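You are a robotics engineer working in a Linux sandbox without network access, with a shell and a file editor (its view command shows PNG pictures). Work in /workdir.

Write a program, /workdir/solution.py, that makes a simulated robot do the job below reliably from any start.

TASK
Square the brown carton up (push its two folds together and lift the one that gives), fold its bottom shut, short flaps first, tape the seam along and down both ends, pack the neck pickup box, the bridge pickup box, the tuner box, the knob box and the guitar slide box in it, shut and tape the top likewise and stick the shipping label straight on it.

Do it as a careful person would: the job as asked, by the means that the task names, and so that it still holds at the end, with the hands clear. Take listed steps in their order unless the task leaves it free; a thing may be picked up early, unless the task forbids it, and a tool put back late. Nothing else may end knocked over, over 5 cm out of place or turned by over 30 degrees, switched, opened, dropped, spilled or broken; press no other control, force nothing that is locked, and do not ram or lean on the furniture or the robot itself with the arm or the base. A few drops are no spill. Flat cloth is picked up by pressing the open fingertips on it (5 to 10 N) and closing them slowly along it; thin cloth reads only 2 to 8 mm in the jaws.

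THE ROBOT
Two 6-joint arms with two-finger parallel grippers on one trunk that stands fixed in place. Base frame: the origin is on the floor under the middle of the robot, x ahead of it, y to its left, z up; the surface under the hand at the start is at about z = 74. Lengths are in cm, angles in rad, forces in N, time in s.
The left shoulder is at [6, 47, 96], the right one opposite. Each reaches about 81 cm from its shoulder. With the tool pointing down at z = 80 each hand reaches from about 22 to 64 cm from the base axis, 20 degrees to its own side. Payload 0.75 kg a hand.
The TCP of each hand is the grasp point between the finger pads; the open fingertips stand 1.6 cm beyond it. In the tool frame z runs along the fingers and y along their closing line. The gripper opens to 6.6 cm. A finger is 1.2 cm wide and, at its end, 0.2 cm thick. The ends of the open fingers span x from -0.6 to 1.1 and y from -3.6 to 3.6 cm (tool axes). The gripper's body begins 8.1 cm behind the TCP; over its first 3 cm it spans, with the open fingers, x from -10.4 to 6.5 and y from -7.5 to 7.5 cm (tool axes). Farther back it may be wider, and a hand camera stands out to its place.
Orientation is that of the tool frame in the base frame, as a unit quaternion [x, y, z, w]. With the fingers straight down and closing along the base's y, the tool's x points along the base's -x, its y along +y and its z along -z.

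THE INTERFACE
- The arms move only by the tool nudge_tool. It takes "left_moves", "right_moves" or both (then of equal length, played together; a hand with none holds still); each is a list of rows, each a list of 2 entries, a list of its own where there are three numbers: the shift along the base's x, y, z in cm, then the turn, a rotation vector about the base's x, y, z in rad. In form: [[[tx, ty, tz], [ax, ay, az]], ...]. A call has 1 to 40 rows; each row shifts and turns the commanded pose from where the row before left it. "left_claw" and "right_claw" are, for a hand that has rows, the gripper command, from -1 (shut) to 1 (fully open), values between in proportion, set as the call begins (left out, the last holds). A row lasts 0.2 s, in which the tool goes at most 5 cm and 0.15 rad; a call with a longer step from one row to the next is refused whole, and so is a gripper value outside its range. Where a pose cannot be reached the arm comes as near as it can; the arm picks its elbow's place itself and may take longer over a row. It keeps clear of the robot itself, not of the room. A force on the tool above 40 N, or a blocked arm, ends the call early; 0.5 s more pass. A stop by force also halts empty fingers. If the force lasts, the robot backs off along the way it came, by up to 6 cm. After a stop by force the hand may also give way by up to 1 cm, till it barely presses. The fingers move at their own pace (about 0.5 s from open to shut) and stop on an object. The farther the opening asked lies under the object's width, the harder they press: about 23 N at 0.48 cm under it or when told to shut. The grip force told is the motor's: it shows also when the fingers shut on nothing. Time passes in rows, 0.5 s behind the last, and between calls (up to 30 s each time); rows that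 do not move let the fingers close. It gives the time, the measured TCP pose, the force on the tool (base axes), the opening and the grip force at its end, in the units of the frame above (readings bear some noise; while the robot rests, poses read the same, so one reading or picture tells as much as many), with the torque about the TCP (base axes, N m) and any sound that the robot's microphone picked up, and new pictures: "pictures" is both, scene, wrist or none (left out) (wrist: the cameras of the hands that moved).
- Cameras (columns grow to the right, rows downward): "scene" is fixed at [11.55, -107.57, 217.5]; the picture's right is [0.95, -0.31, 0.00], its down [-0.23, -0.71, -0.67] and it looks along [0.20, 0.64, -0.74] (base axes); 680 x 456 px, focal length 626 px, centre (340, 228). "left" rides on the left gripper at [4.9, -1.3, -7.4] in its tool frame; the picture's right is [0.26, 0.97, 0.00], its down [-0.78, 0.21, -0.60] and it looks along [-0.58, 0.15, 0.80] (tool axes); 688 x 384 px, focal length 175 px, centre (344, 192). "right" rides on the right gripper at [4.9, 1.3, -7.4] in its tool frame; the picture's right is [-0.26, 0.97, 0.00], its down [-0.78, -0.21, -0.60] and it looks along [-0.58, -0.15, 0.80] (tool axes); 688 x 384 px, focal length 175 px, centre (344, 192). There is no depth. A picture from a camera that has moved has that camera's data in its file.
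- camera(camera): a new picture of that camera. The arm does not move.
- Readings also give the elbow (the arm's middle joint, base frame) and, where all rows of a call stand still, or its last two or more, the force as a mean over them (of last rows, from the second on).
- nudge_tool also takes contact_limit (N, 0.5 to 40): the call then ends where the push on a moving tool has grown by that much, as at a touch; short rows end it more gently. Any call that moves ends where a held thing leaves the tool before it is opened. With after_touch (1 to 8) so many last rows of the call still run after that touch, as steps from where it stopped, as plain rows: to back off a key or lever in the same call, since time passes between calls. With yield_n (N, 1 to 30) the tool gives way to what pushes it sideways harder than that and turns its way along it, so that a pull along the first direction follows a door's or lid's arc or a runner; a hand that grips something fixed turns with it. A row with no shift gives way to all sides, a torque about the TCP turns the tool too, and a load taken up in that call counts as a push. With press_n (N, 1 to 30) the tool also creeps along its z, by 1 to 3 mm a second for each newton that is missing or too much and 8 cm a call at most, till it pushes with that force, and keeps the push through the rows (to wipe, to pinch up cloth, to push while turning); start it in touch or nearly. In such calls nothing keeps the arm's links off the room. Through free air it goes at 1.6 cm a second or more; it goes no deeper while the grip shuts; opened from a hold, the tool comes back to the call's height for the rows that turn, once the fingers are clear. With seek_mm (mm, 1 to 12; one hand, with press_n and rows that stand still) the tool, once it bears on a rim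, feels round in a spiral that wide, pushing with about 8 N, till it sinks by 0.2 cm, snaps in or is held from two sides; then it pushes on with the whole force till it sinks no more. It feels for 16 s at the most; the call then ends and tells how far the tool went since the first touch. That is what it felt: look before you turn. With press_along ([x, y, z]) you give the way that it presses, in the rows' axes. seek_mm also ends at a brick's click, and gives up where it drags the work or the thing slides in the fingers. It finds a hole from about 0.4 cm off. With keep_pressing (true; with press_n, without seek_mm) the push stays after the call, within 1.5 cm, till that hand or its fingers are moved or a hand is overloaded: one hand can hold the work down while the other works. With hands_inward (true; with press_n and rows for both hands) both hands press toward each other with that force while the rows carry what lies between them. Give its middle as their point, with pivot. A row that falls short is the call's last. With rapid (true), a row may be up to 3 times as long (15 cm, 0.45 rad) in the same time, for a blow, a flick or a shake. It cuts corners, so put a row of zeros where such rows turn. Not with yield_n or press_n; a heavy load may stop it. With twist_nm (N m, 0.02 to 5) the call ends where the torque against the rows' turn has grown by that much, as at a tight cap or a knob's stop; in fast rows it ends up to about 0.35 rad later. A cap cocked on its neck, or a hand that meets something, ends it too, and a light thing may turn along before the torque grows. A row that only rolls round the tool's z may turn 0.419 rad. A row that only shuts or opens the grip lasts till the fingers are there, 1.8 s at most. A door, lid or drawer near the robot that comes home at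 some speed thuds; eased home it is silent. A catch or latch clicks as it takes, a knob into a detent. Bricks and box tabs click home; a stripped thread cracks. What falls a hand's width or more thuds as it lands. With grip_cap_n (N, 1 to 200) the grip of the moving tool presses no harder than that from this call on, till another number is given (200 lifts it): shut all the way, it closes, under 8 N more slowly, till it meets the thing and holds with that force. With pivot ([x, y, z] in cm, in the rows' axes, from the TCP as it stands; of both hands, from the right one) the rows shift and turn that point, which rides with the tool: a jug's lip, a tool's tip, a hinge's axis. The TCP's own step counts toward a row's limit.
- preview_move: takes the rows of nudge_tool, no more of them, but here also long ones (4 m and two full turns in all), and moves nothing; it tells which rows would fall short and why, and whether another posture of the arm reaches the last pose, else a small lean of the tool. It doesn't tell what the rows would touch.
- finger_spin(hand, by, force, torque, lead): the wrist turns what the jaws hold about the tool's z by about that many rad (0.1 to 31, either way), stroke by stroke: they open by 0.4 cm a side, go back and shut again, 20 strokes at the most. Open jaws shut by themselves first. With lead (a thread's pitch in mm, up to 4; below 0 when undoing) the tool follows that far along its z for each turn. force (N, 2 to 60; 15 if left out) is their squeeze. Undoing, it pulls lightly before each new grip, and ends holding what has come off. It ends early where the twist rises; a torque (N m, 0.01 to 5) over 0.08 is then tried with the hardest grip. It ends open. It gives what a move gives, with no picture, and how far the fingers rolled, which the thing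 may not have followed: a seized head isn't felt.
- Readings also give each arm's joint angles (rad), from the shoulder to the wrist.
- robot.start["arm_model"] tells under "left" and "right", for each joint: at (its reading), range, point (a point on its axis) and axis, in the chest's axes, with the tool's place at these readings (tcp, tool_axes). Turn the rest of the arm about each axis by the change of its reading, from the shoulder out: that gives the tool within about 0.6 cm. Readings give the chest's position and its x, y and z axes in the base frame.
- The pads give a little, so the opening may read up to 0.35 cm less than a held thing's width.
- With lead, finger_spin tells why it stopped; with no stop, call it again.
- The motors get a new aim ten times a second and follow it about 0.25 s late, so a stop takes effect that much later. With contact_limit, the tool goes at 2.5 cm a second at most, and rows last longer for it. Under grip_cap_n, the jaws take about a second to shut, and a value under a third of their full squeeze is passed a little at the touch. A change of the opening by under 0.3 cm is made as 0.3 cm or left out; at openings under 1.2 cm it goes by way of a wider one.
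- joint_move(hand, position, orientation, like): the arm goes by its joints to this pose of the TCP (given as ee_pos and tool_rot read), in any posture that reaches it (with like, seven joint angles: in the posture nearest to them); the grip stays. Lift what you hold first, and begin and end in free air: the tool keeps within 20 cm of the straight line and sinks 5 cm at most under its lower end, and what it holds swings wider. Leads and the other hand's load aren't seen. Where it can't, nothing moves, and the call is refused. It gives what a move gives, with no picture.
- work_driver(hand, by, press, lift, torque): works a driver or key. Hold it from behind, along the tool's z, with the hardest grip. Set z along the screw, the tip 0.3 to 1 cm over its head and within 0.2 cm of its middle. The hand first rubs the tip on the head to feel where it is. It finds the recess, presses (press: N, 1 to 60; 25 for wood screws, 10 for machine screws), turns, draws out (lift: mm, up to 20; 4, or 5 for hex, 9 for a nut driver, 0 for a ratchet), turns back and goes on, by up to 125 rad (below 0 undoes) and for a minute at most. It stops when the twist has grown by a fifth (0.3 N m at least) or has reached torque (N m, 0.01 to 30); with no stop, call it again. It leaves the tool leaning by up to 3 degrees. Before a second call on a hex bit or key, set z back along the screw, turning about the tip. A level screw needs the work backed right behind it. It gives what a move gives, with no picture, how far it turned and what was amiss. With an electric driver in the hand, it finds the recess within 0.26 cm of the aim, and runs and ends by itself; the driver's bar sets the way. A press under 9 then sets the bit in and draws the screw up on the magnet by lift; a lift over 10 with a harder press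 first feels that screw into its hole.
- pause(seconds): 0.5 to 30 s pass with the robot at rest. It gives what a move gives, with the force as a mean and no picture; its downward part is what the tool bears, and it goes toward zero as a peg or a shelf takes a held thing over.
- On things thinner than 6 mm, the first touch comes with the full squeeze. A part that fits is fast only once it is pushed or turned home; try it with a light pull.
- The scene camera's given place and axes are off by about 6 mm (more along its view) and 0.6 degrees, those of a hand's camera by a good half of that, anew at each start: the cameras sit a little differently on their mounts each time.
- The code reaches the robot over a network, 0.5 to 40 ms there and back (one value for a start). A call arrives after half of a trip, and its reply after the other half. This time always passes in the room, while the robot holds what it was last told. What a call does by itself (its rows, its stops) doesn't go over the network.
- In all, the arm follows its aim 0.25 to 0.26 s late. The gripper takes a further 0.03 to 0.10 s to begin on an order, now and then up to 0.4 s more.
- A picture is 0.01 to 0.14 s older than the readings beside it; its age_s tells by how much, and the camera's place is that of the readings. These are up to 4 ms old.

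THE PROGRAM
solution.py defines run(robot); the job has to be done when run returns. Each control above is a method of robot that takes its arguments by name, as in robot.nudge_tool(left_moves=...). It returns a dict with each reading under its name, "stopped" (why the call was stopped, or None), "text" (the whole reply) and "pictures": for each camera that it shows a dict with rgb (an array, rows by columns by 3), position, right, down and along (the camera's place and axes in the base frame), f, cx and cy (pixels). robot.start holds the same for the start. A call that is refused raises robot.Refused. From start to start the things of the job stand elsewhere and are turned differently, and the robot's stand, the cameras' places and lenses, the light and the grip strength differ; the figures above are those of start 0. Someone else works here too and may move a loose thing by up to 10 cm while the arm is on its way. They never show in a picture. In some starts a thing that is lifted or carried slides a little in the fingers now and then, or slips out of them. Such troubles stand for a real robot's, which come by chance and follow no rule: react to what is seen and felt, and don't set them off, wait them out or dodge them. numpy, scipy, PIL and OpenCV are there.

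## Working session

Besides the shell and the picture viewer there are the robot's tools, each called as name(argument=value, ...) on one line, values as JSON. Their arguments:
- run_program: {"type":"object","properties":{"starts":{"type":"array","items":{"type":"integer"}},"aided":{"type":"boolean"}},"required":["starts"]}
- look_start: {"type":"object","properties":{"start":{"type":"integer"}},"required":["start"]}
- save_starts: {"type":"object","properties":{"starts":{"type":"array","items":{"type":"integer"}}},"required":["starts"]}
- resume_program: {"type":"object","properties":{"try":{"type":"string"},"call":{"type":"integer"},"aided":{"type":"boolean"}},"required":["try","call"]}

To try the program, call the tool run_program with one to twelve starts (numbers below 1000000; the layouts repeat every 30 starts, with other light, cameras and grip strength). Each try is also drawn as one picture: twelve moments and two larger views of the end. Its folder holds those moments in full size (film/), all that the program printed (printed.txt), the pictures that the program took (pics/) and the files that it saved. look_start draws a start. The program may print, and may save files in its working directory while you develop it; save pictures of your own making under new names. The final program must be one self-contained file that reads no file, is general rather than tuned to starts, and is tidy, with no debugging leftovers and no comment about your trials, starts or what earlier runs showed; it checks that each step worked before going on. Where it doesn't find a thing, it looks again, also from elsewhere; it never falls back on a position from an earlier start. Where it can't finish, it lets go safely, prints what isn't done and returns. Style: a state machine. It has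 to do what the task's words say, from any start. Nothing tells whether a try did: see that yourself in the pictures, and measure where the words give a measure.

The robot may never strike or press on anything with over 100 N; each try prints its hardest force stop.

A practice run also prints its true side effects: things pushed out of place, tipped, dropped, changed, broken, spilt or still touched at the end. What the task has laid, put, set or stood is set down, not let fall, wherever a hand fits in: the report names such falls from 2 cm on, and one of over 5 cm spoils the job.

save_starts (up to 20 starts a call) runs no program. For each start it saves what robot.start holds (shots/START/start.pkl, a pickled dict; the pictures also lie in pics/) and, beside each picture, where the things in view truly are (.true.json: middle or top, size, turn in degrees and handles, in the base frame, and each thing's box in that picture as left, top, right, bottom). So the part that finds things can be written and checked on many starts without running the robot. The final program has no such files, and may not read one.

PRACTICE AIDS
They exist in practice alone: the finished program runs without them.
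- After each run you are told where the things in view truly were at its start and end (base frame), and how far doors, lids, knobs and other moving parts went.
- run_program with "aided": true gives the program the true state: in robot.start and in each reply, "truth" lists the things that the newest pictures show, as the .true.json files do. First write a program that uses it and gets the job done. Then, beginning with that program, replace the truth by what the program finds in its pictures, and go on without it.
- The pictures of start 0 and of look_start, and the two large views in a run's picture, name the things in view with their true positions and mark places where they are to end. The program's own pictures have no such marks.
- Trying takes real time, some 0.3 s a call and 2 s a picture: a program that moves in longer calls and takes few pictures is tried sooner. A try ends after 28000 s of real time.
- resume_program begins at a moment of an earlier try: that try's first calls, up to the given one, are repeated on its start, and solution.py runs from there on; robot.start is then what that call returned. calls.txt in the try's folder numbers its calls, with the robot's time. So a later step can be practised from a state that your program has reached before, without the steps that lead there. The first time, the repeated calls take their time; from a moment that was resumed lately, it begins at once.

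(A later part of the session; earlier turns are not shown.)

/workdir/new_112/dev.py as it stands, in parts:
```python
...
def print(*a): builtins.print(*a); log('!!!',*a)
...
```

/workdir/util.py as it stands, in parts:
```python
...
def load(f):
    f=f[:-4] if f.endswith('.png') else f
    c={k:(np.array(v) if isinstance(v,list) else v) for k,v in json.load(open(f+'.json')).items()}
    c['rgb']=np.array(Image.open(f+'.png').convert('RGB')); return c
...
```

```bash
cd /workdir && cat > show.py <<'EOF'
import pickle,sys,re,numpy as np
D=pickle.load(open('/workdir/runs/%s_start%s/data.pkl'%tuple(sys.argv[1:3]),'rb'))
a,b=map(int,sys.argv[3:5]); h=sys.argv[5] if len(sys.argv)>5 else 'right'
for i,r in enumerate(D['rec'],1):
    if a<=i<=b and r[0]!='camera':
        x=r[1]; t=x['text']
        keep=[l for l in t.split('\n') if not re.match(r'(left|right)_|time_s|chest',l)]
        print(i,r[0],x['time_s'],np.round(x[h+'_ee_pos'],1),np.round(x[h+'_wrist_force'],0),x[h+'_grip_width'],x[h+'_finger_force'],' | '.join(keep)[:300])
EOF
python3 show.py 113 48 247 257; python3 show.py 113 53 240 250; cat new/dev.py
```

```text
247 nudge_tool 362.3 [ 46.1 -22.3 112. ] [ 4.  2. -0.] 2.19 22.8 left joints allow a turn about the tool's z of: [1.571, -4.538]
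248 nudge_tool 370.8 [ 39.7 -12.6 112.8] [-1. -5.  5.] 2.19 22.8 right joints allow a turn about the tool's z of: [2.618, -3.316] | heard: rip, rip, rip, rip
249 nudge_tool 374.2 [ 37.4  -9.1 112.9] [-1. -6.  7.] 2.19 23.0 right joints allow a turn about the tool's z of: [2.618, -3.491] | heard: rip
250 nudge_tool 377.5 [ 35.1  -6.6 111.4] [ 0. -2. -3.] 2.19 23.3 right joints allow a turn about the tool's z of: [2.443, -3.491] | heard: rip
251 nudge_tool 385.6 [ 25.7   6.2 105.7] [ -1. -18.  -5.] 2.19 22.7 right joints allow a turn about the tool's z of: [2.618, -3.316]
252 nudge_tool 386.6 [ 26.2   5.7 104.7] [-0.  0. -2.] 2.19 22.7 right joints allow a turn about the tool's z of: [2.618, -3.491]
253 nudge_tool 389.5 [ 27.1   3.4 103.3] [-2. 21. -4.] 2.26 22.6 right joints allow a turn about the tool's z of: [2.443, -3.491]
254 nudge_tool 392.9 [ 27.8   3.  100.6] [-3.  4. -0.] 2.3 23.3 right joints allow a turn about the tool's z of: [2.443, -3.665]
255 nudge_tool 394.4 [ 26.7   6.  100.5] [  1. -16.  -5.] 2.3 22.8 right joints allow a turn about the tool's z of: [2.443, -3.491]
256 nudge_tool 398.3 [ 28.9   2.9 115.6] [-0.  5. -7.] 2.3 23.1 right joints allow a turn about the tool's z of: [2.618, -3.316]
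257 nudge_tool 403.9 [ 62.8 -44.8 108.7] [-17.   4.  -9.] 2.19 22.8 right joints allow a turn about the tool's z of: [3.316, -2.618] | heard: snap
240 nudge_tool 358.1 [ 45.5 -22.5 111.4] [3. 0. 2.] 2.18 32.6 left joints allow a turn about the tool's z of: [1.396, -4.538]
241 nudge_tool 366.7 [ 39.5 -13.4 111.9] [-2. -5.  6.] 2.18 32.6 right joints allow a turn about the tool's z of: [2.618, -3.316] | heard: rip, rip, rip, rip
242 nudge_tool 370.0 [ 37.4 -10.1 111.9] [-0. -6.  6.] 2.18 32.8 right joints allow a turn about the tool's z of: [2.618, -3.491] | heard: rip
243 nudge_tool 373.3 [ 36.3  -8.2 111.9] [-1. -7.  6.] 2.18 32.8 right joints allow a turn about the tool's z of: [2.443, -3.491] | heard: rip
244 nudge_tool 375.1 [ 34.6  -6.9 109.8] [1. 1. 1.] 2.18 32.4 right joints allow a turn about the tool's z of: [2.443, -3.491]
245 nudge_tool 383.0 [ 26.2   5.  104.6] [ -0. -19.  -7.] 2.18 32.9 right joints allow a turn about the tool's z of: [2.618, -3.316]
246 nudge_tool 383.9 [ 26.9   4.5 104.1] [-0. -0. -1.] 2.18 32.4 right joints allow a turn about the tool's z of: [2.618, -3.316]
247 nudge_tool 386.9 [ 27.4   2.6 102.7] [-1. 25. -4.] 2.2 32.8 right joints allow a turn about the tool's z of: [2.443, -3.491] | heard: rip
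248 nudge_tool 390.2 [ 28.    2.3 100.1] [-4.  6.  0.] 2.23 32.9 right joints allow a turn about the tool's z of: [2.443, -3.491] | heard: rip
249 nudge_tool 391.6 [28.   4.4 99.2] [ -2. -17.  -4.] 2.23 32.8 right joints allow a turn about the tool's z of: [2.443, -3.491]
250 nudge_tool 395.6 [ 29.7   1.  114.7] [ 1.  4. -8.] 2.23 33.0 right joints allow a turn about the tool's z of: [2.618, -3.316] | heard: snap

# ======== dev harness: logs only
import builtins,pickle,traceback,time,base64,zlib,sys
DEVLINE=sys._getframe().f_lineno
MOCK=globals().get('MOCK',False); STOP=globals().get('STOP','done'); RESUME=globals().get('RESUME')
np.set_printoptions(precision=1,suppress=True,linewidth=200,legacy='1.25')
_LOG=open('log.txt','w'); _TR=open('trace.txt','w'); REC=[]; LESSONS=[]; STATES={}; TRUTH={}; FRESH={}
def log(*a): builtins.print(*a,file=_LOG); _LOG.flush(); trace(*a)
def trace(*a): builtins.print(*a,file=_TR); _TR.flush()
def print(*a): builtins.print(*a); log('!!!',*a)
def caller(n=2):
    fs=[f for f in traceback.extract_stack() if 'solution' in f.filename and f.lineno<DEVLINE and f.name not in SKIP]
    return '>'.join(f'{f.name}:{f.lineno}' for f in fs[-n:])
SKIP={'work','run','nudge','move','reach','travel','swing','sweep','grip','press','rub','feel','clamp','look','<lambda>','best_fit','learn','pick_out','spot','see_carton','see_tube','<listcomp>'}
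PARTS={'front bottom flap':((0,-5.05,-8.15),(-1,0,0)),'front top flap':((0,5.05,-8.15),(1,0,0)),'back bottom flap':((0,-5.05,8.15),(1,0,0)),'back top flap':((0,5.05,8.15),(-1,0,0)),
 'right bottom flap':((11.15,-4.7,0),(0,0,-1)),'right top flap':((11.15,4.7,0),(0,0,1)),'left bottom flap':((-11.15,-4.7,0),(0,0,1)),'left top flap':((-11.15,4.7,0),(0,0,-1)),
 'right wall':((11.15,0,0),(0,-1,0)),'left wall':((-11.15,0,0),(0,-1,0)),'back wall':((0,0,8.15),(0,-1,0))}
def true_box(T):
    wl=[T['brown carton '+n]['now'] if n!='back wall' else 180-T['brown carton '+n]['now'] for n in ('right wall','left wall','back wall') if 'brown carton '+n in T]
    if not wl: return None
    th=wl[0]; s,c=np.sin(np.radians(th)),np.cos(np.radians(th)); M=np.array([[1,0,c],[0,1,0],[0,0,s]]); A=[];B=[];a=[];bb=[]
    for n,(p,ax) in PARTS.items():
        t=T.get('brown carton '+n)
        if t: A.append(M@p+(0,0,.15*c*(1 if n.split()[0] in('left','back') else -1)));B.append(t['centre' if 'wall' in n else 'pivot']);a.append(M@ax);bb.append(t['axis'])
    if len(A)<3: return None
    A,B,a,bb=(np.array(x,float) for x in (A,B,a,bb))
    R=Rotation.align_vectors(np.vstack([B-B.mean(0),bb*8]),np.vstack([A-A.mean(0),a*8]))[0].as_matrix(); K=Pose(B.mean(0)-R@A.mean(0),R)
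    v=R[:,1]; end='top' if v[2]>0 else 'bottom'; names=('left','right','back','front') if end=='top' else ('left','right','front','back')
    fl=' '.join('%.0f'%T[k]['now'] if (k:='brown carton %s %s flap'%(n,end)) in T else '?' for n in names)
    tilt=np.degrees(np.arccos(min(1,np.abs(R[2]).max())))
    return K,th,'%s y%.1f t%.0f w%.0f [%s]'%(K.p,wrap(heading(R[:,0])+90,180),tilt,th,fl)
class Spy:
    def __init__(s,robot): s.r=robot; s.start=robot.start; s.Refused=robot.Refused; s.n=0; s.pic=2; s.job=None; s.note(robot.start)
    def note(s,o):
        for t in o.get('truth') or []: TRUTH[t['name']]=FRESH[t['name']]=t
    def __getattr__(s,name):
        def call(**k):
            s.n+=1
            if name!='camera': FRESH.clear()
            o=getattr(s.r,name)(**k); s.note(o)
            if not MOCK: REC.append((name,{a:b for a,b in o.items() if a not in('pictures','arm_model')},{c:{a:b for a,b in p.items() if a!='rgb'} for c,p in (o.get('pictures') or {}).items()} if name=='camera' else None,caller()))
            if name=='camera': s.pic+=1; return o
            extra=[l for l in o.get('text','').split('\n') if l and not l.startswith(('left_','right_','time_s','chest','left joints','right joints','truth','stopped','picture','stops so'))]
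            if o.get('stopped'): log('STOP',s.n,caller(),o['stopped'][:110])
            if extra: log('  TXT',s.n,caller(1),str(extra)[:200])
            b=s.job
            if b:
                b.take(o); F=b.carton.frame if b.carton else Pose(); hs=[h for h in HANDS if h+'_moves' in k or k.get('hand')==h]; tb=true_box(FRESH)
                trace(s.n,'%.0f'%o['time_s'],caller(),'P%d'%k['press_n'] if 'press_n' in k else '',*['%s%s>%s F%s w%.1f'%(h[0],F.local(b.arm[h].pose(TIP)),b.arm[h].goal(TIP)-b.arm[h].pose(TIP),b.arm[h].force.round().astype(int),b.arm[h].width) for h in hs],tb[2] if tb else '')
            return o
        return call
_bf=Eyes.best_fit
def best_fit(b,shape,guesses,spread,views,bar=.3):
    t0=time.process_time(); fits=[Fit(shape,g,spread,views,b.errors,bar) for g in guesses]; own=getattr(shape,'__self__',None)
    _F=globals()['Fit']; it=iter(fits); globals()['Fit']=lambda *a,**k:next(it)
    try: fit=_bf(b,shape,guesses,spread,views,bar)
    finally: globals()['Fit']=_F
    f=fit or max(fits,key=lambda f:f.merit,default=None); head='%s #%d p%d %s'%(caller(1),b.robot.n,b.robot.pic,''.join(v.camera[0] for v in views))
    if not f: log('see',head,'no guess'); return fit
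    x=f.figures; tb=true_box(FRESH); head+=' %sq%.2f/%d m%.0f z%.0f'%('' if fit else 'REJECT ',f.quality,f.count,f.merit,f.z@f.z)
    if isinstance(own,Thing) and own is not b.flat:
        t=FRESH.get('red tape gun' if own is b.gun else own.name)
        log('see',head,own.name[:6],x[:3],*([x[3:]] if getattr(own,'tumbled',0) else []),'d%s %.0f t%.0f z%.1f'%(x[:2]-t['centre'][:2],wrap(x[2]-t['yaw'],180),t['tilt'],t['centre'][2]-TABLE-own.height) if t else '')
    elif len(x)==3:
        t=FRESH.get('shipping label'); F=b.carton.frame; log('see',head,'label',x,*([F.local(t['centre']),wrap(t['yaw']-F.yaw,180)] if t else []))
    elif len(x)<5:
        P=tb and tb[0](-8.15*np.cos(np.radians(tb[1])),0,-8.15*np.sin(np.radians(tb[1])))
        log('see',head,'tube',x,'d%s %.1f true w%.0f z%.1f'%(x[:2]-P[:2],wrap(x[2]-heading(tb[0].R[:,0])),tb[1],P[2]-TABLE) if tb else '')
    else:
        c=x[-13:]; log('see',head,*(['gun',x[:6]] if len(x)>13 else []),'box',c[:3],'w%.0f'%c[4],c[5:9].round().astype(int),*(['d%s %.1f'%(c[:2]-tb[0].p[:2],wrap(c[2]-heading(tb[0].R[:,0])-90,180)),'| true',tb[2][tb[2].index(' t')+1:],'z%.1f'%(tb[0].p[2]-c[3])] if tb else []))
    if globals().get('ONFIT'): ONFIT(b,f,head)
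    return fit
Eyes.best_fit=best_fit
_learn=Errors.learn
class Site:
    def __init__(s,site,unrest): s.site,s.unrest=site,unrest
def learn(e,views,H,g): LESSONS.append(([(v.site,v.unrest) for v in views],H,g)); _learn(e,views,H,g)
Errors.learn=learn
def plain(x): return {k:((v.p,v.R) if isinstance(v,Pose) else v) for k,v in x.items()}
def snapshot(b):
    P=lambda p:p and (p.p,p.R)
    return dict(state=b.state,lessons=len(LESSONS),tints=dict(b.tints),poses=[P(t.pose) for t in [b.flat,b.gun,b.label]+b.items],home=P(b.gun_home),wall=b.left.wall,
      carton=b.carton and (P(b.carton.frame),b.carton.upper.copy(),b.carton.lower.copy()),arms={h:(a.aim,a.sent,a.side) for h,a in b.arm.items()},call=b.robot.n)
def restore(b,S,L):
    P=lambda p:p and Pose(*p)
    for sites,H,g in L: b.errors.learn([Site(*x) for x in sites],H,g)
    b.state,b.tints,b.gun_home=S['state'],S['tints'],P(S['home']); b.robot.n=S['call']; b.left.wall=S.get('wall',62); b.flat.angle=90. if S['state']=='stand_carton' else 2.
    for t,p in zip([b.flat,b.gun,b.label]+b.items,S['poses']): t.pose=P(p)
    if S['carton']: b.carton=Carton(P(S['carton'][0]),*S['carton'][1:])
    for h,x in S['arms'].items(): b.arm[h].aim,b.arm[h].sent,b.arm[h].side=x
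_tc=Job.tape_cover
def tape_cover(b):
    r=[1] if MOCK else _tc(b); log('tape cover',b.robot.n,np.array(r)*100); return r
Job.tape_cover=tape_cover
_sw=Job.see_wall
def see_wall(b): _sw(b); log('wall',b.left.wall)
Job.see_wall=see_wall
class Halt(BaseException): pass
def staged(name):
    inner=getattr(Job,name)
    def state(b):
        if b.state!=name: return inner(b)
        STATES[b.robot.n]=snapshot(b); log('=====',name,'call',b.robot.n,'t',b.reply['time_s'],'cpu %.0f'%time.process_time())
        if name==STOP: raise Halt
        try: return inner(b)
        except Failed as e:
            if not MOCK and not globals().get('REPLAY'):
                for c in CAMERAS: b.robot.camera(camera=c)
                tb=true_box(FRESH); log('   at failure p%d'%b.robot.pic,tb and tb[2],[f'{f.name}:{f.lineno}' for f in traceback.extract_tb(e.__traceback__)][1:])
            elif globals().get('REPLAY'):
                for c in CAMERAS: b.robot.camera(camera=c)
            if sum(b.failures.values())>=globals().get('GIVEUP',4): log('!!! giving up:',e); raise Halt
            raise
    setattr(Job,name,state)
for _n in Job.STATES[:-1]: staged(_n)
def run(robot):
    spy=Spy(robot); b=Job(spy); spy.job=b
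    if RESUME: restore(b,*pickle.loads(zlib.decompress(base64.b64decode(RESUME))))
    if globals().get('SETUP'): SETUP(b)
    try: b.work()
    except Halt: pass
    except Exception: log('CRASH',traceback.format_exc()); builtins.print('CRASH',traceback.format_exc()[-400:])
    finally:
        log('END',b.state,b.reply['time_s'],'cpu %.0f'%time.process_time(),dict(b.failures)); builtins.print('END',b.state,dict(b.failures))
        if not MOCK and not globals().get('REPLAY'): pickle.dump(dict(rec=REC,lessons=LESSONS,states=STATES,start={k:v for k,v in robot.start.items()},resume=RESUME),open('data.pkl','wb'))
```

```bash
cd /workdir && cat new/things.py new/handle.py
```

```text
# ---------------------------------------------------------------- the things

LONG, WIDE, DEEP, FLAP = 22.6, 16.6, 10.1, 8.0
ON_SKIRT, ON_BOTTOM = DEEP / 2 + FLAP + .05, DEEP / 2 + .2
LEFT_HALF, RIGHT_HALF, BOTH_HALVES = ((22, 0), (74, 76)), ((26, -76), (74, 0)), ((20, -30), (70, 45))
STICKER = face((0, 0, 0), (3.8, 0, 0), (0, 5.7, 0), WHITE)


def level_pose(x, y, yaw, height=0.):
    return Pose((x, y, TABLE + height), Rz(yaw))


def figures_of(pose):
    return vec(pose.p[0], pose.p[1], pose.yaw)


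def tube_faces(f):
    """The lying carton, by the (x, y, yaw) of its lowest wall and the angle of its walls."""
    s, c = np.sin(np.radians(f[3])), np.cos(np.radians(f[3]))
    middle = Pose((8.15 * c, 0, 8.15 * s + .15 * c + .15), [[0, -1, 0], [0, 0, -1], [1, 0, 0]])
    return posed(carton_faces(f[3], (0,) * 4, (0,) * 4), level_pose(*f[:3]) @ middle)


class Thing:
    """Something that lies level on the table: how it looks, how it is searched for, and where it was last seen."""

    def __init__(self, name, faces, height, solids, colour, pattern, top, area, yaws, leeway):
        self.name, self.faces, self.height, self.solids = name, faces, height, solids
        self.search = colour, pattern, TABLE + top, area, np.arange(*yaws)
        self.spread, self.pose = (1.3, 1.3, leeway), None

    def shape(self, figures):
        return posed(self.faces, level_pose(*figures, self.height))

    def guesses(self, places):
        return places

    def adopt(self, figures):
        self.pose = level_pose(*figures[:3], self.height)

    def boxes(self):
        return [(self.pose @ Pose(middle), size) for middle, size in self.solids] if self.pose else []


class Tube(Thing):
    """The carton while it lies on a wall, with its other walls at `angle` to that one."""

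    def __init__(self):
        super().__init__('flat carton', None, 0, [((8, 0, 0), (38, 26, 3))], CARD, ringed(38, 26, 8), .6, BOTH_HALVES, (-140, -39, 5), 4)
        self.spread, self.angle = self.spread + (0,), 2.

    def shape(self, figures):
        return tube_faces(figures)

    def guesses(self, places):
        return [np.r_[at, self.angle] for at in places]


class Item(Thing):
    """A box to pack. `berth` tells what it lies on, and the (y, lean) where it goes down and where it ends."""

    def __init__(self, name, colour, size, hand, berth):
        super().__init__(name, None, size[2] / 2, [((0, 0, 0), size)], colour, ringed(*size[:2]), .7 * size[2],
                         LEFT_HALF if hand == 'left' else RIGHT_HALF, (0, 180, 15), 22)
        self.colour, self.size, self.hand, self.berth = colour, size, hand, berth
        self.spread, self.tumbled, self.tried = self.spread + (0, 0, 0), False, []

    def shape(self, figures):
        return posed(block((0, 0, 0), figures[3:], self.colour), level_pose(*figures[:3], figures[5] / 2))

    def guesses(self, places):
        a, b, c = sorted(self.size, reverse=True)
        sizes = [(a, b, c), (a, c, b), (b, c, a)] if self.tumbled else [self.size]
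        return [np.r_[at + (0, 0, turn), size] for at in places for size in sizes for turn in ((0, 90) if size[0] - size[1] < 1 else (0,))]

    def adopt(self, figures):
        self.size, self.height = figures[3:], figures[5] / 2
        self.solids = [((0, 0, 0), self.size)]
        super().adopt(figures)

    def corners(self, pose, n=2):
        return pose(grid(np.divide(self.size, -2), np.divide(self.size, 2), n))


def the_gun():
    faces = np.vstack([block((-8.95, -1.8, .1), (12.7, 2.1, 2.9), RED), drum(3.5, .72, 5.45, -2.35, 2.55, ORANGE),
                       face((3.5, .72, 2.6), (3.8, 0, 0), (0, 3.8, 0), RED, 1), drum(13.9, -5, 1.3, -2.35, 2.5, ORANGE, 8)])
    return Thing('tape gun', faces, 2.9, [((6.7, 0, 0), (17.4, 12.5, 5.8)), ((-9, -1.8, 0), (12.7, 2.4, 3.6))],
                 RED, [(-3, 0, 30, 14, -1), (-9, -1.8, 12, 3, .55), (3.5, .7, 6, 6, .45)], 5, RIGHT_HALF, (-180, 180, 10), 7)


def the_label():
    faces = np.vstack([block((0, 2.6, -3.8), (12, 11.8, 7.4), BLACK), STICKER])
    return Thing('shipping label', faces, 7.5, [((0, 2.6, -3.75), (12, 11.8, 7.5)), ((0, 0, -.5), (7.6, 11.4, 1))],
                 BLACK, [(0, 2.6, 17, 17, -.2), (0, 2.6, 12, 11.8, 1), (0, 0, 7.6, 11.4, -.8)], 7.5, ((35, 15), (74, 66)),
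                 (-135, -44, 15), 14)


def the_items():
    return [Item('neck pickup box', BLUE, (8.5, 5, 3.6), 'left', (0, (-1, 6), (-3.5, 10))),
            Item('bridge pickup box', RED, (8.5, 5, 3.6), 'left', (0, (3.5, 0), (-1.5, 7))),
            Item('tuner box', GREEN, (9, 5.2, 3.4), 'left', (0, (5.3, -5), (4.8, -3))),
            Item('knob box', YELLOW, (5.5, 5, 2.6), 'left', (3.5, (4, 0), (4, 0))),
            Item('guitar slide box', BLACK, (7.2, 3, 3), 'right', (3.6, (-2, 0), (-2, 0)))]


class Carton:
    """The upright carton: its level frame (y along its length), its walls' angle, and the flaps above and below."""

    def __init__(self, frame, upper, lower):
        self.frame, self.angle, self.upper, self.lower = frame, 90., vec(*upper), vec(*lower)

    @property
    def on_skirt(self):
        return self.lower.max() < 45

    def figures(self):
        return np.r_[figures_of(self.frame), self.frame.p[2], self.angle, self.upper, self.lower]

    def spread(self, loose, flaps):
        """How far the figures may be off: the place by `loose` cm, the upper flaps by `flaps` degrees."""
        return np.r_[loose, loose, 3.5 * loose, .1, 2.5 * self.on_skirt, np.broadcast_to(flaps, 4), [3 * self.on_skirt] * 4]

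    @staticmethod
    def shape(f):
        return posed(carton_faces(f[4], f[5:9], f[9:13]), Pose((f[0], f[1], f[3]), Rz(f[2])))

    def adopt(self, f):
        self.frame, self.angle = Pose((f[0], f[1], self.frame.p[2]), Rz(f[2])), f[4]
        self.upper = np.minimum(f[5:9], (110, 110, 90, 90))

    def corners(self):
        faces = self.shape(self.figures())
        return np.vstack([faces[:, 0] + a * faces[:, 1] + b * faces[:, 2] for a in (-1, 1) for b in (-1, 1)])


def clearance(points, boxes):
    """The least distance of the points from any of the boxes (frame, size)."""
    outs = [np.abs(frame.local(points)) - np.divide(size, 2) for frame, size in boxes]
    return min([(np.linalg.norm(np.maximum(out, 0), axis=1) + np.minimum(out.max(1), 0)).min() for out in outs], default=99.)


# ---------------------------------------------------------------- moving the gun and the boxes

PARK = Pose((52, -64, TABLE + 2.9), Rz(-50))
PITCH = 8


class Handling(Eyes):
    """Picks things up and sets them down. `load` is the hand that holds something, and how to set that down."""
    load = grasp = gun_home = None

    def take_gun(self, grasps, bound_for):
        """Grips the gun with that one of the `grasps` which leaves the arm freest here and where the gun is bound for."""
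        def ease(grasp):
            holds = [pose @ grasp + UP * z for pose in (self.gun.pose, bound_for) for z in (0, 10)]
            return min(.3, *[min(self.right.margin(p), self.right.solve(p)[4]) if self.right.solve(p) is not None else -1 for p in holds])

        def hover(pose):
            self.grasp = max(grasps, key=ease)
            self.travel(87, right=pose @ self.grasp + UP * 4.5, right_claw=claw(5))
        self.find(self.gun, 'right')
        hold = self.close_on(self.gun, hover, 'right') @ self.grasp
        self.gun_home = self.gun_home or self.gun.pose
        self.reach(right=[hold + UP * 3.5, hold], step=1)
        self.clamp('right', 1.5, 3, self.gun.name)
        self.load = 'right', lambda: self.lay_gun(PARK)
        self.move(right=[hold + UP * 2, hold + UP * 7], step=1.5, holding=True)

    def lay_gun(self, spot):
        hold = spot @ self.grasp
        self.travel(84, right=hold + UP * 2, holding=True)
        self.press('right', 5, rows=16)
        self.grip(right=5)
        self.load, self.gun.pose = None, spot
        self.move(right=self.right.goal + UP * 7)

    def move_gun(self, spot):
        self.take_gun([Pose((-4.7, -1.78, .3), tool(0, tilt)) for tilt in (35, 28, 42, 20, 50, 12)], spot)
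        self.lay_gun(spot)
        shift, turn = self.spot(self.gun, 'scene', 'right').gap(spot)
        self.rest('right')
        if shift > 3 or turn > .25:
            raise Failed('the tape gun is not where it should lie')

    def plan_grasp(self, item):
        """The plainest untried grasp of a box that is in reach and clear of the rest: the tool pose in the box's frame."""
        arm, height, obstacles = self.arm[item.hand], item.size[2], self.obstacles(item)
        least, best, out = np.inf, None, heading(item.pose.p - arm.shoulder)
        for turn in 0, 180, 90, 270:
            length, width = item.size[:2][::-1 if turn % 180 else 1]
            twist, points = abs(wrap(item.pose.yaw + turn - out)), hand_points(min(6.6, width + 2))
            if twist > 135 or width > 5.7:
                continue
            for along, pitch, lean in product(np.linspace(-1, 1, 5) * (length / 2 - 1.9), (8, 2, 14, -4, 20, -12, 32, 45),
                                              sorted(range(-30, 31, 6), key=abs)):
                cost = twist / 60 + 2 * (width > length) + along ** 2 / 2 + ((pitch - PITCH) / 6) ** 2 + (lean / 8) ** 2
                if cost > least:
                    continue
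                grasp = Pose(R=Rz(turn)) @ Pose((along, 0, height / 2 - .1 - abs(lean) / 40 - abs(pitch - PITCH) / 50), Rx(lean) @ tool(0, pitch))
                grasp += UP * max(0, .35 - height / 2 - grasp(points)[:, 2].min())
                hold, bite = item.pose @ grasp, height / 2 - grasp(TIP)[2] - width / 2 * np.tan(np.radians(abs(lean)))
                if bite < .6 or min(arm.margin(hold), arm.margin(hold + UP * 4), arm.margin(back_off(hold, 8))) < .08:
                    continue
                cost += 30 * max(0, 1.4 - clearance(np.vstack([back_off(hold, by)(points) for by in (0, 2, 4)]), obstacles)) ** 2
                cost += sum(8 * max(0, 1 - hold.gap(other)[1] / .4) for other in item.tried)
                if cost < least:
                    least, best = cost, grasp
        if not best:
            raise Failed('the %s is out of reach' % item.name)
        return best

    def span(self, item):
        """The width of a box between the fingers."""
        return item.size[np.abs(self.grasp.R[:2, 1]).argmax()]

    def pick(self, item):
        """Takes a box off the table."""
        hand, arm = item.hand, self.arm[item.hand]

        def hover(pose):
            self.grasp = self.plan_grasp(item)
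            self.travel(94 if self.carton else 87, **{hand: back_off(pose @ self.grasp, 8), hand + '_claw': claw(self.span(item) + 2)})
            self.reach(**{hand: back_off(pose @ self.grasp, 4.2)}, step=1.5)
        if item.tumbled:
            self.find(item, hand)
        origin = self.close_on(item, hover, hand)
        self.grasp = self.plan_grasp(item)
        hold = origin @ self.grasp
        if hold.gap(arm.goal)[1] > .3:
            self.move(**{hand: [back_off(arm.goal, 2), back_off(hold, 6)]})
        self.reach(**{hand: back_off(hold, 3.5)}, step=1.5)
        item.tried.append(hold)
        self.move(**{hand: hold}, step=1)
        self.clamp(hand, self.span(item) - .8, self.span(item) + .9, item.name)
        self.load, item.tumbled, item.tried = (hand, lambda: self.set_down(item, origin)), True, []
        self.move(**{hand: [hold + UP * 1.5, back_off(hold, 6)]}, holding=True)

    def set_down(self, item, spot):
        hand, end = item.hand, spot @ self.grasp
        self.travel(94 if self.carton else 88, **{hand: end + UP * 4}, holding=True)
        self.move(**{hand: end + UP * .8}, holding=True)
        self.press(hand, 5, rows=6)
        self.grip(**{hand: self.span(item) + 1.6})
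        self.load, item.pose = None, spot
        self.move(**{hand: [back_off(end, 4), back_off(end, 6) + UP * 5]})

    def free_spot(self, item, inner, shunned=None):
        """The nearest free spot for the held box: in easy reach, `inner` cm or more to its hand's side, off the `shunned` points."""
        arm, side, obstacles = self.arm[item.hand], SIDE[item.hand], self.obstacles(item)
        points, view = hand_points(min(6.6, self.span(item) + 2)), self.look('scene')[0]
        least, best = np.inf, None
        for x, y, turn in grid((36, inner, -60), (60, 56, 60), 13):
            p = vec(x, y * side, item.pose.p[2])
            spot = Pose(p, Rz(heading(p - arm.shoulder) + turn - heading(-self.grasp.R[:, 0])))
            cost = np.linalg.norm(p - item.pose.p) / 10 + (turn / 40) ** 2 + max(0, np.linalg.norm((p - arm.shoulder)[:2]) - 53)
            if cost > least or (item.corners(spot)[:, 1] * side).min() < inner or arm.margin(spot @ self.grasp + UP * 4) < .08:
                continue
            swept = np.vstack([back_off(spot @ self.grasp, by)(points) for by in (0, 4)])
            cost += 10 * max(0, 3 - clearance(item.corners(spot, 4), obstacles)) + 30 * max(0, 1.4 - clearance(swept, obstacles))
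            cost += 0 if shunned is None else 10 * max(0, 2.5 - clearance(shunned, [(spot, item.size)]))
            cost += (view.at(item.corners(spot, 4) * (1, 1, 0) + TABLE * UP).mean(1) < -1.1).sum() / 4
            if cost < least:
                least, best = cost, spot
        if not best:
            raise Failed('there is no room for the %s' % item.name)
        return best

    def move_aside(self, item, inner, shunned):
        self.pick(item)
        self.set_down(item, self.free_spot(item, inner, shunned))
        self.spot(item, 'scene', item.hand)
        item.tumbled = False
        self.rest(item.hand)
```

```bash
cd /workdir && cat new/job.py new/shut.py; ls runs/113_start48 runs/113_start48/pics | head -30; grep ===== runs/113_start48/log.txt runs/113_start62/log.txt
```

```text
# ---------------------------------------------------------------- the state machine

class Job(Packing):
    """Each state does one step, checks it and gives the next state; a step that fails is let go of and tried again."""
    STATES = ('survey', 'park_gun', 'clear_bench', 'bring_to_bench', 'square_up', 'stand_carton', 'fold_bottom', 'tape_bottom',
              'turn_over', 'open_top', 'pack_boxes', 'fold_top', 'tape_top', 'put_label', 'return_gun', 'done')
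    TRIES = 6

    def __init__(self, robot):
        super().__init__(robot)
        self.state, self.failures = self.STATES[0], Counter()

    def work(self):
        while self.state != 'done':
            try:
                self.state = getattr(self, self.state)() or self.STATES[self.STATES.index(self.state) + 1]
            except (Failed, self.robot.Refused, np.linalg.LinAlgError, cv2.error) as why:
                print('%s: %s' % (self.state, why))
                self.failures[self.state] += 1
                self.let_go(why)
                if self.failures[self.state] == self.TRIES:
                    print('Not done:', ', '.join(self.STATES[self.STATES.index(self.state):-1]))
                    return

    def let_go(self, why):
        """Sets down what is held, and takes the hands up and away."""
        for arm in self.arm.values():
            arm.reset()
        if isinstance(why, Slipped):
            self.load = None
        for step in [self.unload, self.unload, self.lower, self.withdraw] + [lambda h=h: self.rest(h) for h in HANDS]:
            with suppress(Failed, self.robot.Refused):
                step()

    def unload(self):
        if self.load:
            self.load[1]()

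    def lower(self):
        """Lets a load that could not be put in its place down on what is under it."""
        (hand, _), self.load, height = self.load or (None, None), None, np.inf
        while hand and self.arm[hand].pose.p[2] < height - 1:
            height = self.arm[hand].pose.p[2]
            self.press(hand, 5, rows=25)

    def withdraw(self):
        self.grip(**{h: min(6.6, arm.width + 1.5) for h, arm in self.arm.items() if not (self.nipped and arm is self.left)})
        self.move(**{h: back_off(arm.goal, 4) if arm.goal.R[2, 2] > -.77 else arm.raised(arm.goal, arm.goal.p[2] + 4)
                     for h, arm in self.arm.items()}, step=1)

    def survey(self):
        self.travel(95, **VANTAGES[0], left_claw=1, right_claw=1)
        views = self.look('right')
        self.rest('right')
        views += self.look('scene', 'left')
        for thing in [self.flat, self.gun, self.label] + self.items:
            if not self.pick_out(thing, views):
                self.find(thing, *HANDS)
        self.see_wall()

    def park_gun(self):
        self.move_gun(PARK)

    def clear_bench(self):
        for item in self.items * 2:
            inner, hands = {'left': 19, 'right': 32}[item.hand], self.fold_points(self.fold_place())
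            if (item.corners(item.pose)[:, 1] * SIDE[item.hand]).min() < inner or clearance(hands, item.boxes()) < .6:
                self.move_aside(item, inner + 5, hands)

    def bring_to_bench(self):
        if self.failures['bring_to_bench']:
            for thing in [self.flat] + self.items:
                self.find(thing, *HANDS)
            self.rest()
            self.clear_bench()
        shift, turn = self.find(self.flat, *HANDS).gap(BENCH)
        if shift > 2 or turn > .09:
            if clearance(self.fold_points(self.fold_place()), self.label.boxes()) < .3:
                self.push_flat()
            self.carry_flat()
        shift, turn = self.flat.pose.gap(BENCH)
        if shift > 2.5 or turn > .11:
            raise Failed('the flat carton did not come to the bench')

    def square_up(self):
        if self.failures['square_up']:
            if self.see_tube(3, 25, 50, 75, 90) > 80:
                return
            if self.flat.angle < 10 and self.flat.pose.gap(BENCH)[0] > 3:
                return 'bring_to_bench'
        self.pin_flat((.56, .66, .46)[self.failures['square_up'] % 3])
        if not self.lift_fold():
            raise Failed('the fold did not give')

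    def stand_carton(self):
        if not self.carton:
            self.stand_up()
        self.find_carton()

    def fold_bottom(self):
        self.fold_flaps(107, 3.6)

    def fold_flaps(self, deepest, low):
        again = self.failures[self.state]
        if again:
            self.see_flaps()
            if self.displaced(MIDDLE, 4.5):
                self.shift(MIDDLE)
                self.rest()
                self.see_flaps()
        loose = self.carton.upper[:2].min() < 72
        if loose:
            if again and self.carton.upper[2:].max() > -5:
                self.splay_longs(35)
            if self.carton.upper[2:].min() < -25:
                self.gather()
            self.fold_shorts(deepest)
            self.pinch_near(low)
        self.fold_far(pinching=loose)
        self.fold_near()
        if self.carton.upper[:2].min() < 72 or self.carton.upper[2:].min() < 30:
            raise Failed('the flaps are not folded in')

    def displaced(self, spot, by):
        """Whether the carton stands more than so many cm, or the like in its turn, off a spot."""
        shift, turn = self.carton.frame.gap(spot + UP * (self.carton.frame.p[2] - TABLE))
        return max(shift, 20 * turn) > by

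    def tape_bottom(self):
        self.find_carton()
        if not self.taped:
            if self.displaced(STATION, 3.5):
                self.shift(STATION)
            self.tape_seam()
        self.taped = False
        if min(self.tape_cover()) < .8:
            raise Failed('the tape does not cover the seam and both ends')

    def turn_over(self):
        if self.failures['turn_over']:
            self.find_carton()
        if self.carton.on_skirt:
            self.flip(MIDDLE + (-1, 0, 0))

    def open_top(self):
        self.splay_shorts()
        self.splay_longs(100)
        if self.carton.upper.max() > -15:
            raise Failed('the flaps do not stay open')
        self.rest()

    def pack_boxes(self):
        for item in self.items:
            if item.pose:
                other = HANDS[item.hand == 'left']
                if self.arm[other].goal.gap(REST[other])[0] > 5:
                    self.rest(other)
                self.pack(item)
                self.failures[self.state] = 0
        self.rest('right')

    def fold_top(self):
        self.fold_flaps(103, 3.9)

    def tape_top(self):
        self.tape_bottom()

    def put_label(self):
        if not self.nipped and not (self.failures['put_label'] and self.see_label() is not None):
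            clear = level_pose(42, np.clip(self.gun_home.p[1] + 25, -2, 12), 20)
            self.find_carton()
            if self.displaced(clear, 3.5):
                self.shift(clear)
            self.rest('right')
            self.peel_label()
        if self.nipped:
            self.stick_label()
        label = self.see_label()
        if label is None:
            raise Failed('the label is not on the carton')
        if abs(label[2]) > 8:
            print('Not done well: the label lies %.0f degrees askew' % abs(label[2]))
        self.rest()

    def return_gun(self):
        self.move_gun(self.gun_home)


def run(robot):
    Job(robot).work()


# ---------------------------------------------------------------- folding the flaps

def on_short(hand, angle, r=6., off=.5):
    """A point just outside the short flap on a hand's side when it is folded by `angle`."""
    s = SIDE[hand]
    return vec(0, s * 11.15, 4.7) + Rx(s * angle) @ vec(0, s * off, r)


def on_long(side, angle, y, r=6., off=.5):
    """A point just outside the near (-1) or far (1) long flap when it is folded by `angle`."""
    return vec(side * 8.15, y, 5.05) + Ry(-side * angle) @ vec(side * off, 0, r)


def from_end(hand, y, z, tilt=42):
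    """A hand that points in from its end of the carton, with its fingertips over the seam."""
    return place((0, SIDE[hand] * y, z), tool(-90 * SIDE[hand], tilt))


def prod(hand, angle):
    """A hand on its short flap, which it follows without sliding."""
    point = on_short(hand, angle, np.interp(angle, (60, 110), (5.6, 4.7)), .2)
    return place(point, tool(-90 * SIDE[hand], np.interp(angle, (0, 70), (60, 42))))


def fork(y, z, lean=0., gap=4., x=-6.1):
    """The left hand astride the near long flap, its inner fingertip at (x, y, z) over the short flap."""
    return place((x, y, z), Ry(lean) @ tool(-90, 42), (.25, gap / 2, 1.6))


class Folding(Squaring):
    def to_ends(self):
        self.rest(at={h: self.carton.frame @ from_end(h, 19, 16) for h in HANDS})

    def find_carton(self, **how):
        """Looks for the upright carton from where the free hands are; failing that from other places, and then from its ends."""
        for vantage in [None] + VANTAGES:
            if vantage:
                self.rest(at=vantage)
            with suppress(Failed):
                box = self.see_carton(**how)
                if not vantage:
                    return box
                break
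        self.to_ends()
        return self.see_carton(**how)

    def fold_shorts(self, deepest):
        """Folds both short flaps in, and leaves the right hand holding its flap down."""
        box = self.find_carton()
        first = min(self.carton.upper[:2]) - 22
        self.travel(92, **{h: box @ (prod(h, first) + (0, SIDE[h] * 2.5, 4)) for h in HANDS}, left_claw=claw(4), right_claw=claw(4))
        self.move(**{h: box @ prod(h, first) for h in HANDS})
        box = self.see_carton()
        self.move(**{h: [box @ prod(h, a) for a in np.linspace(first, deepest, 10)] for h in HANDS}, step=.8, free=False)
        self.move(left=[box @ from_end('left', 7.5, 9), box @ from_end('left', 14, 9.5)], step=1.5)
        self.move(left=box @ fork(14, 9, 0, 6.6), right=box @ from_end('right', 7.4, 4.1, 46), left_claw=1, right_claw=-1, free=False)

    def pinch_near(self, low):
        """Folds the left short flap down again and draws the near long flap in, so that it keeps both short ones down."""
        longs = self.carton.upper[2:]
        box = self.see_carton(flaps=(56, 95, *longs), loaded=['right'])
        forks = lambda *steps: [box @ fork(*step) for step in steps]
        self.reach(left=forks((14, 9, 0, 6.6)))
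        self.move(left=forks((7.3, 8.5, 0, 6.6), (7.3, low, 0, 6.6)), step=.9, free=False)
        self.move(left=forks((7.3, low)), step=.7, free=False, left_claw=claw(4))
        self.move(left=forks((7.3, low, 15, 3), (7.3, low, 28, 3)), turn=.06, free=False, left_claw=claw(3))
        self.move(left=forks((7.6, 4.2, 38, 1.4, -6.3), (8.2, 4.9, 50, 1.4, -6.3)), turn=.05, step=.6, free=False, left_claw=claw(1.4))
        self.grip(left=0)
        self.press('left', 12, keep=True, rows=5)
        self.move(right=[box @ from_end('right', 7, 8), box @ from_end('right', 12, 16)], step=1.5)
        self.see_carton('scene', 'right', flaps=(90, 86, 50, longs[1]))

    def on_far(self, angle, off=.5, r=7., out=0):
        """The right hand on the far long flap: at its middle, or with `out` at its end."""
        return self.carton.frame @ place(on_long(1, angle, -min(1.5, angle / 20) - 5.8 * out, r, off), tool(75 + 15 * out, 46 + 3 * out))

    def fold_far(self, pinching):
        """Folds the far long flap and holds it down; the left hand makes room and leaves, if it is `pinching` the near one."""
        self.move(right=[self.on_far(0, 4.5) + shift for shift in ((-3, -9, 5), (0, -5, 3), (0, -2, -1))], right_claw=-1)
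        self.move(right=[self.on_far(a) for a in (0, 15, 30, 45, 57)], step=.6, free=False)
        if pinching:
            leaning = self.left.pose
            self.move(left=place(leaning(TIP) + UP * .5, rot(self.carton.frame.R[:, 1] * np.radians(-30)) @ leaning.R), turn=.06, free=False)
            self.see_carton(flaps=(88, 87, 20, 52), loaded=HANDS)
        self.move(right=[self.on_far(a, r=5.5, out=1) for a in (58, 76, 92)], step=.7, free=False)
        self.press('right', 11, keep=True, rows=6)
        box = self.carton.frame
        if pinching:
            self.grip(left=1.4, wait=5)
            out = self.left.goal + box.R @ vec(.8, 0, 2.2)
            self.move(left=out, step=.8)
            self.move(left=[back_off(out, 2), back_off(out, 2) + box.R[:, 1] * 6], step=.8, left_claw=claw(4))
        if self.see_carton(flaps=(90, 90, self.carton.upper[2], 90), loaded=['right']).gap(box)[0] > 3:
            raise Failed('the carton has slid under the hands')

    def fold_near(self):
        """Folds the near long flap too, and lets both go."""
        near = lambda angle, off=.5, r=6.8: self.carton.frame @ place(on_long(-1, angle, 3, r, off), tool(-90, 44))
        self.move(left=[near(0, 2.5) + self.carton.frame.R[:, 1] * 12, near(0, 2.5)], left_claw=-1)
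        self.move(left=[near(a) for a in (10, 25, 45)] + [near(a, r=6.5) for a in (60, 78, 96)], step=.6, free=False)
        self.press('left', 6, rows=5)
        self.move(left=[near(70), near(40), near(40) + vec(0, 12, 3)],
                  right=[self.on_far(70, out=1), self.on_far(40, out=1), self.on_far(40, out=1) + vec(0, -7, 3)])
        self.see_carton(flaps=(88, 88, 49, 49), survey=True)

    def see_flaps(self):
        """Looks at the upper flaps from both ends."""
        self.find_carton(survey=True)
        self.to_ends()
        self.see_carton(survey=True)

    def splay_shorts(self):
        """Bends the upper short flaps outward, so that they stay out of the way."""
        short = lambda h, a, up=0: self.carton.frame @ place(on_short(h, a, 6, -.6) + (-1.5, 0, up), tool(0, 5))
        for h in HANDS:
            self.swing(h, short(h, 0, 6) + self.carton.frame.R[:, 1] * SIDE[h] * 3, 1, **{h + '_claw': -1})
        self.see_carton()
        self.reach(**{h: [short(h, 14, 5), short(h, 14)] for h in HANDS})
        self.move(**{h: [short(h, a) for a in (0, -20, -40, -60, -85)] for h in HANDS}, step=.8, free=False)
        self.move(**{h: [short(h, -50, 1), short(h, -20, 5)] for h in HANDS}, step=1.5)
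        self.see_carton(flaps=(-35, -35, *self.carton.upper[2:]))

    def splay_longs(self, by):
        """Bends the upper long flaps outward by so many degrees; they spring about half way back."""
        box, first = self.carton.frame, max(0, *self.carton.upper[2:]) + 12
        ways = {'left': (-1, tool(-90, 42)), 'right': (1, tool(75, 46))}
        long = lambda h, a, up=0: box @ place(on_long(ways[h][0], a, -.8 * (h == 'right') * (a < -10), 6.3, -.6) + UP * up, ways[h][1])
        self.reach(**{h: [long(h, first, 6), long(h, first)] for h in HANDS}, left_claw=-1, right_claw=-1)
        self.move(**{h: [long(h, a) for a in np.linspace(first, -by * (1.04 - .04 * SIDE[h]), 7)] for h in HANDS}, step=.8, free=False)
        self.move(**{h: [long(h, -.6 * by, 1), long(h, -.4 * by, 7)] for h in HANDS}, step=1.5)
        self.see_carton(flaps=(*self.carton.upper[:2], -.45 * by, -.45 * by), survey=True)

    def gather(self):
        """Brings the splayed long flaps back nearly upright."""
        box = self.find_carton()

        def under(x, y, z):
            far = place((x + np.interp(x, (9, 15), (.8, 0)), y, z), tool(np.interp(x, (9, 15), (78, 66)), 44))
            return {'left': box @ place((-x, max(y, -7), z), tool(-90, 30)), 'right': box @ far}
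        both = lambda *steps: {h: [under(*step)[h] for step in steps] for h in HANDS}
        self.travel(92, **under(17, -12, 12.5), left_claw=-1, right_claw=-1)
        self.move(**both((17, -12, 8.3)))
        self.move(**both((15, -8.5, 8.3), (11.5, -7, 10), (8.2, -6, 11)), step=.8, free=False)
        self.move(**both((13, -6.5, 11), (13, -6.5, 15)), step=1.5)
        self.to_ends()
        self.carton.upper[2:] = -15


# ---------------------------------------------------------------- carrying the carton

def clasp(hand, out=0., z=3.3, lean=16):
    """A hand whose pads' ends bear on an end wall, in the carton's frame."""
    return place((0, SIDE[hand] * (LONG / 2 + out), z), tool(-90 * SIDE[hand], 90 - lean))


class Carrying(Folding):
    def squeeze(self, hand):
        """How far a hand aims into its end wall: less where the carton is stiff, and least for the stretched left arm."""
        return 1.8 if self.carton.on_skirt else 1.2 - .6 * SIDE[hand]

    def close_in(self, hold, left_width):
        """Clasps the carton; `hold(hand, out)` is the pose of a hand that far off its end wall, in the carton's frame."""
        for h in HANDS:
            self.swing(h, self.carton.frame @ hold(h, 2.5) + UP * 7, -SIDE[h], **{h + '_claw': claw(left_width if h == 'left' else 6.6)})
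        self.move(**{h: self.carton.frame @ hold(h, 2.5) for h in HANDS})
        box = self.see_carton()
        self.reach(**{h: box @ hold(h, 1.5) for h in HANDS})
        self.move(**{h: box @ hold(h, -self.squeeze(h)) for h in HANDS}, step=.5, free=False)
        return box

    def open_out(self):
        box = self.carton.frame
        self.move(**{h: self.arm[h].goal + box.R[:, 1] * SIDE[h] * 3.8 + UP * .5 for h in HANDS}, step=.6)
        box = self.see_carton()
        self.move(**{h: box @ clasp(h, 4, 15) for h in HANDS})

    def shift(self, to):
        """Carries the carton to another place."""
        lift, rest = (2.5, 0) if self.carton.on_skirt else (1.2, .8)
        both = lambda *frames: {h: [f @ clasp(h, -self.squeeze(h)) for f in frames] for h in HANDS}
        start = self.close_in(clasp, 6.6)
        end = to + UP * (start.p[2] - TABLE)
        self.move(**both(start + UP * lift), step=.6, free=False)
        self.move(**both(*[start.toward(end, t) + UP * lift for t in np.linspace(0, 1, 6)]), step=1, turn=.06, free=False)
        self.move(**both(end + UP * rest), step=.5, free=False)
        self.carton.frame = end
        self.open_out()

    def flip(self, to):
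        """Turns the carton over about its length and sets it down on its taped bottom."""
        def hold(hand, out, angle=0):
            turn = Ry(180 - angle)
            if hand == 'left':
                return clasp(hand, out, 0, np.interp(angle, (0, 180), (9, 14))) + turn @ vec(0, 0, 3)
            return Pose(R=turn) @ clasp(hand, out, 1.3, np.interp(angle, (0, 90, 180), (-16, -6, 16)))
        both = lambda *steps: {h: [frame @ hold(h, -self.squeeze(h), angle) for frame, angle in steps] for h in HANDS}
        start, end = self.close_in(lambda hand, out: hold(hand, out) + UP * .4, 0), to + UP * (ON_BOTTOM - .6)
        a, b = (frame + UP * (TABLE + 18 - frame.p[2]) for frame in (start, end))
        self.move(**both((a, 0)), step=.8, free=False)
        self.move(**both(*[(a.toward(b, t), 0) for t in np.linspace(0, 1, 6)]), step=1.2, turn=.06, free=False)
        self.move(**both(*[(b, angle) for angle in np.linspace(0, 180, 13)]), turn=.07, free=False)
        down = both((end, 180))
        self.move(**both((end + UP * 2.5, 180)), step=1, free=False)
        self.carton = Carton(to + UP * ON_BOTTOM, (0, 0, 0, 0), (90, 90, 90, 90))
        self.move(**down, step=.4, free=False)
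        self.open_out()
runs/113_start48:
calls.txt
data.pkl
film
film.png
log.txt
pics
printed.txt
solution.py
trace.txt

runs/113_start48/pics:
000_left.json
000_left.png
000_right.json
000_right.png
000_scene.json
000_scene.png
002_right.json
002_right.png
005_scene.json
005_scene.png
006_left.json
006_left.png
007_scene.json
007_scene.png
008_left.json
008_left.png
009_right.json
009_right.png
runs/113_start48/log.txt:===== survey call 0 t 0.0 cpu 0
runs/113_start48/log.txt:===== park_gun call 14 t 13.3 cpu 3
runs/113_start48/log.txt:===== clear_bench call 29 t 36.6 cpu 4
runs/113_start48/log.txt:===== bring_to_bench call 48 t 64.5 cpu 7
runs/113_start48/log.txt:===== square_up call 68 t 91.0 cpu 9
runs/113_start48/log.txt:===== stand_carton call 101 t 157.6 cpu 11
runs/113_start48/log.txt:===== fold_bottom call 125 t 183.9 cpu 12
runs/113_start48/log.txt:===== tape_bottom call 170 t 252.4 cpu 15
runs/113_start48/log.txt:===== tape_bottom call 275 t 439.0 cpu 20
runs/113_start48/log.txt:===== tape_bottom call 356 t 589.4 cpu 24
runs/113_start48/log.txt:===== tape_bottom call 439 t 743.6 cpu 27
runs/113_start62/log.txt:===== survey call 0 t 0.0 cpu 0
runs/113_start62/log.txt:===== park_gun call 7 t 7.1 cpu 3
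runs/113_start62/log.txt:===== clear_bench call 23 t 35.3 cpu 4
runs/113_start62/log.txt:===== bring_to_bench call 23 t 35.3 cpu 4
runs/113_start62/log.txt:===== square_up call 43 t 62.3 cpu 6
runs/113_start62/log.txt:===== stand_carton call 76 t 127.8 cpu 8
runs/113_start62/log.txt:===== stand_carton call 90 t 148.1 cpu 9
runs/113_start62/log.txt:===== fold_bottom call 112 t 172.4 cpu 10
runs/113_start62/log.txt:===== tape_bottom call 158 t 241.4 cpu 14
runs/113_start62/log.txt:===== tape_bottom call 260 t 427.6 cpu 19
runs/113_start62/log.txt:===== tape_bottom call 343 t 580.7 cpu 22
```

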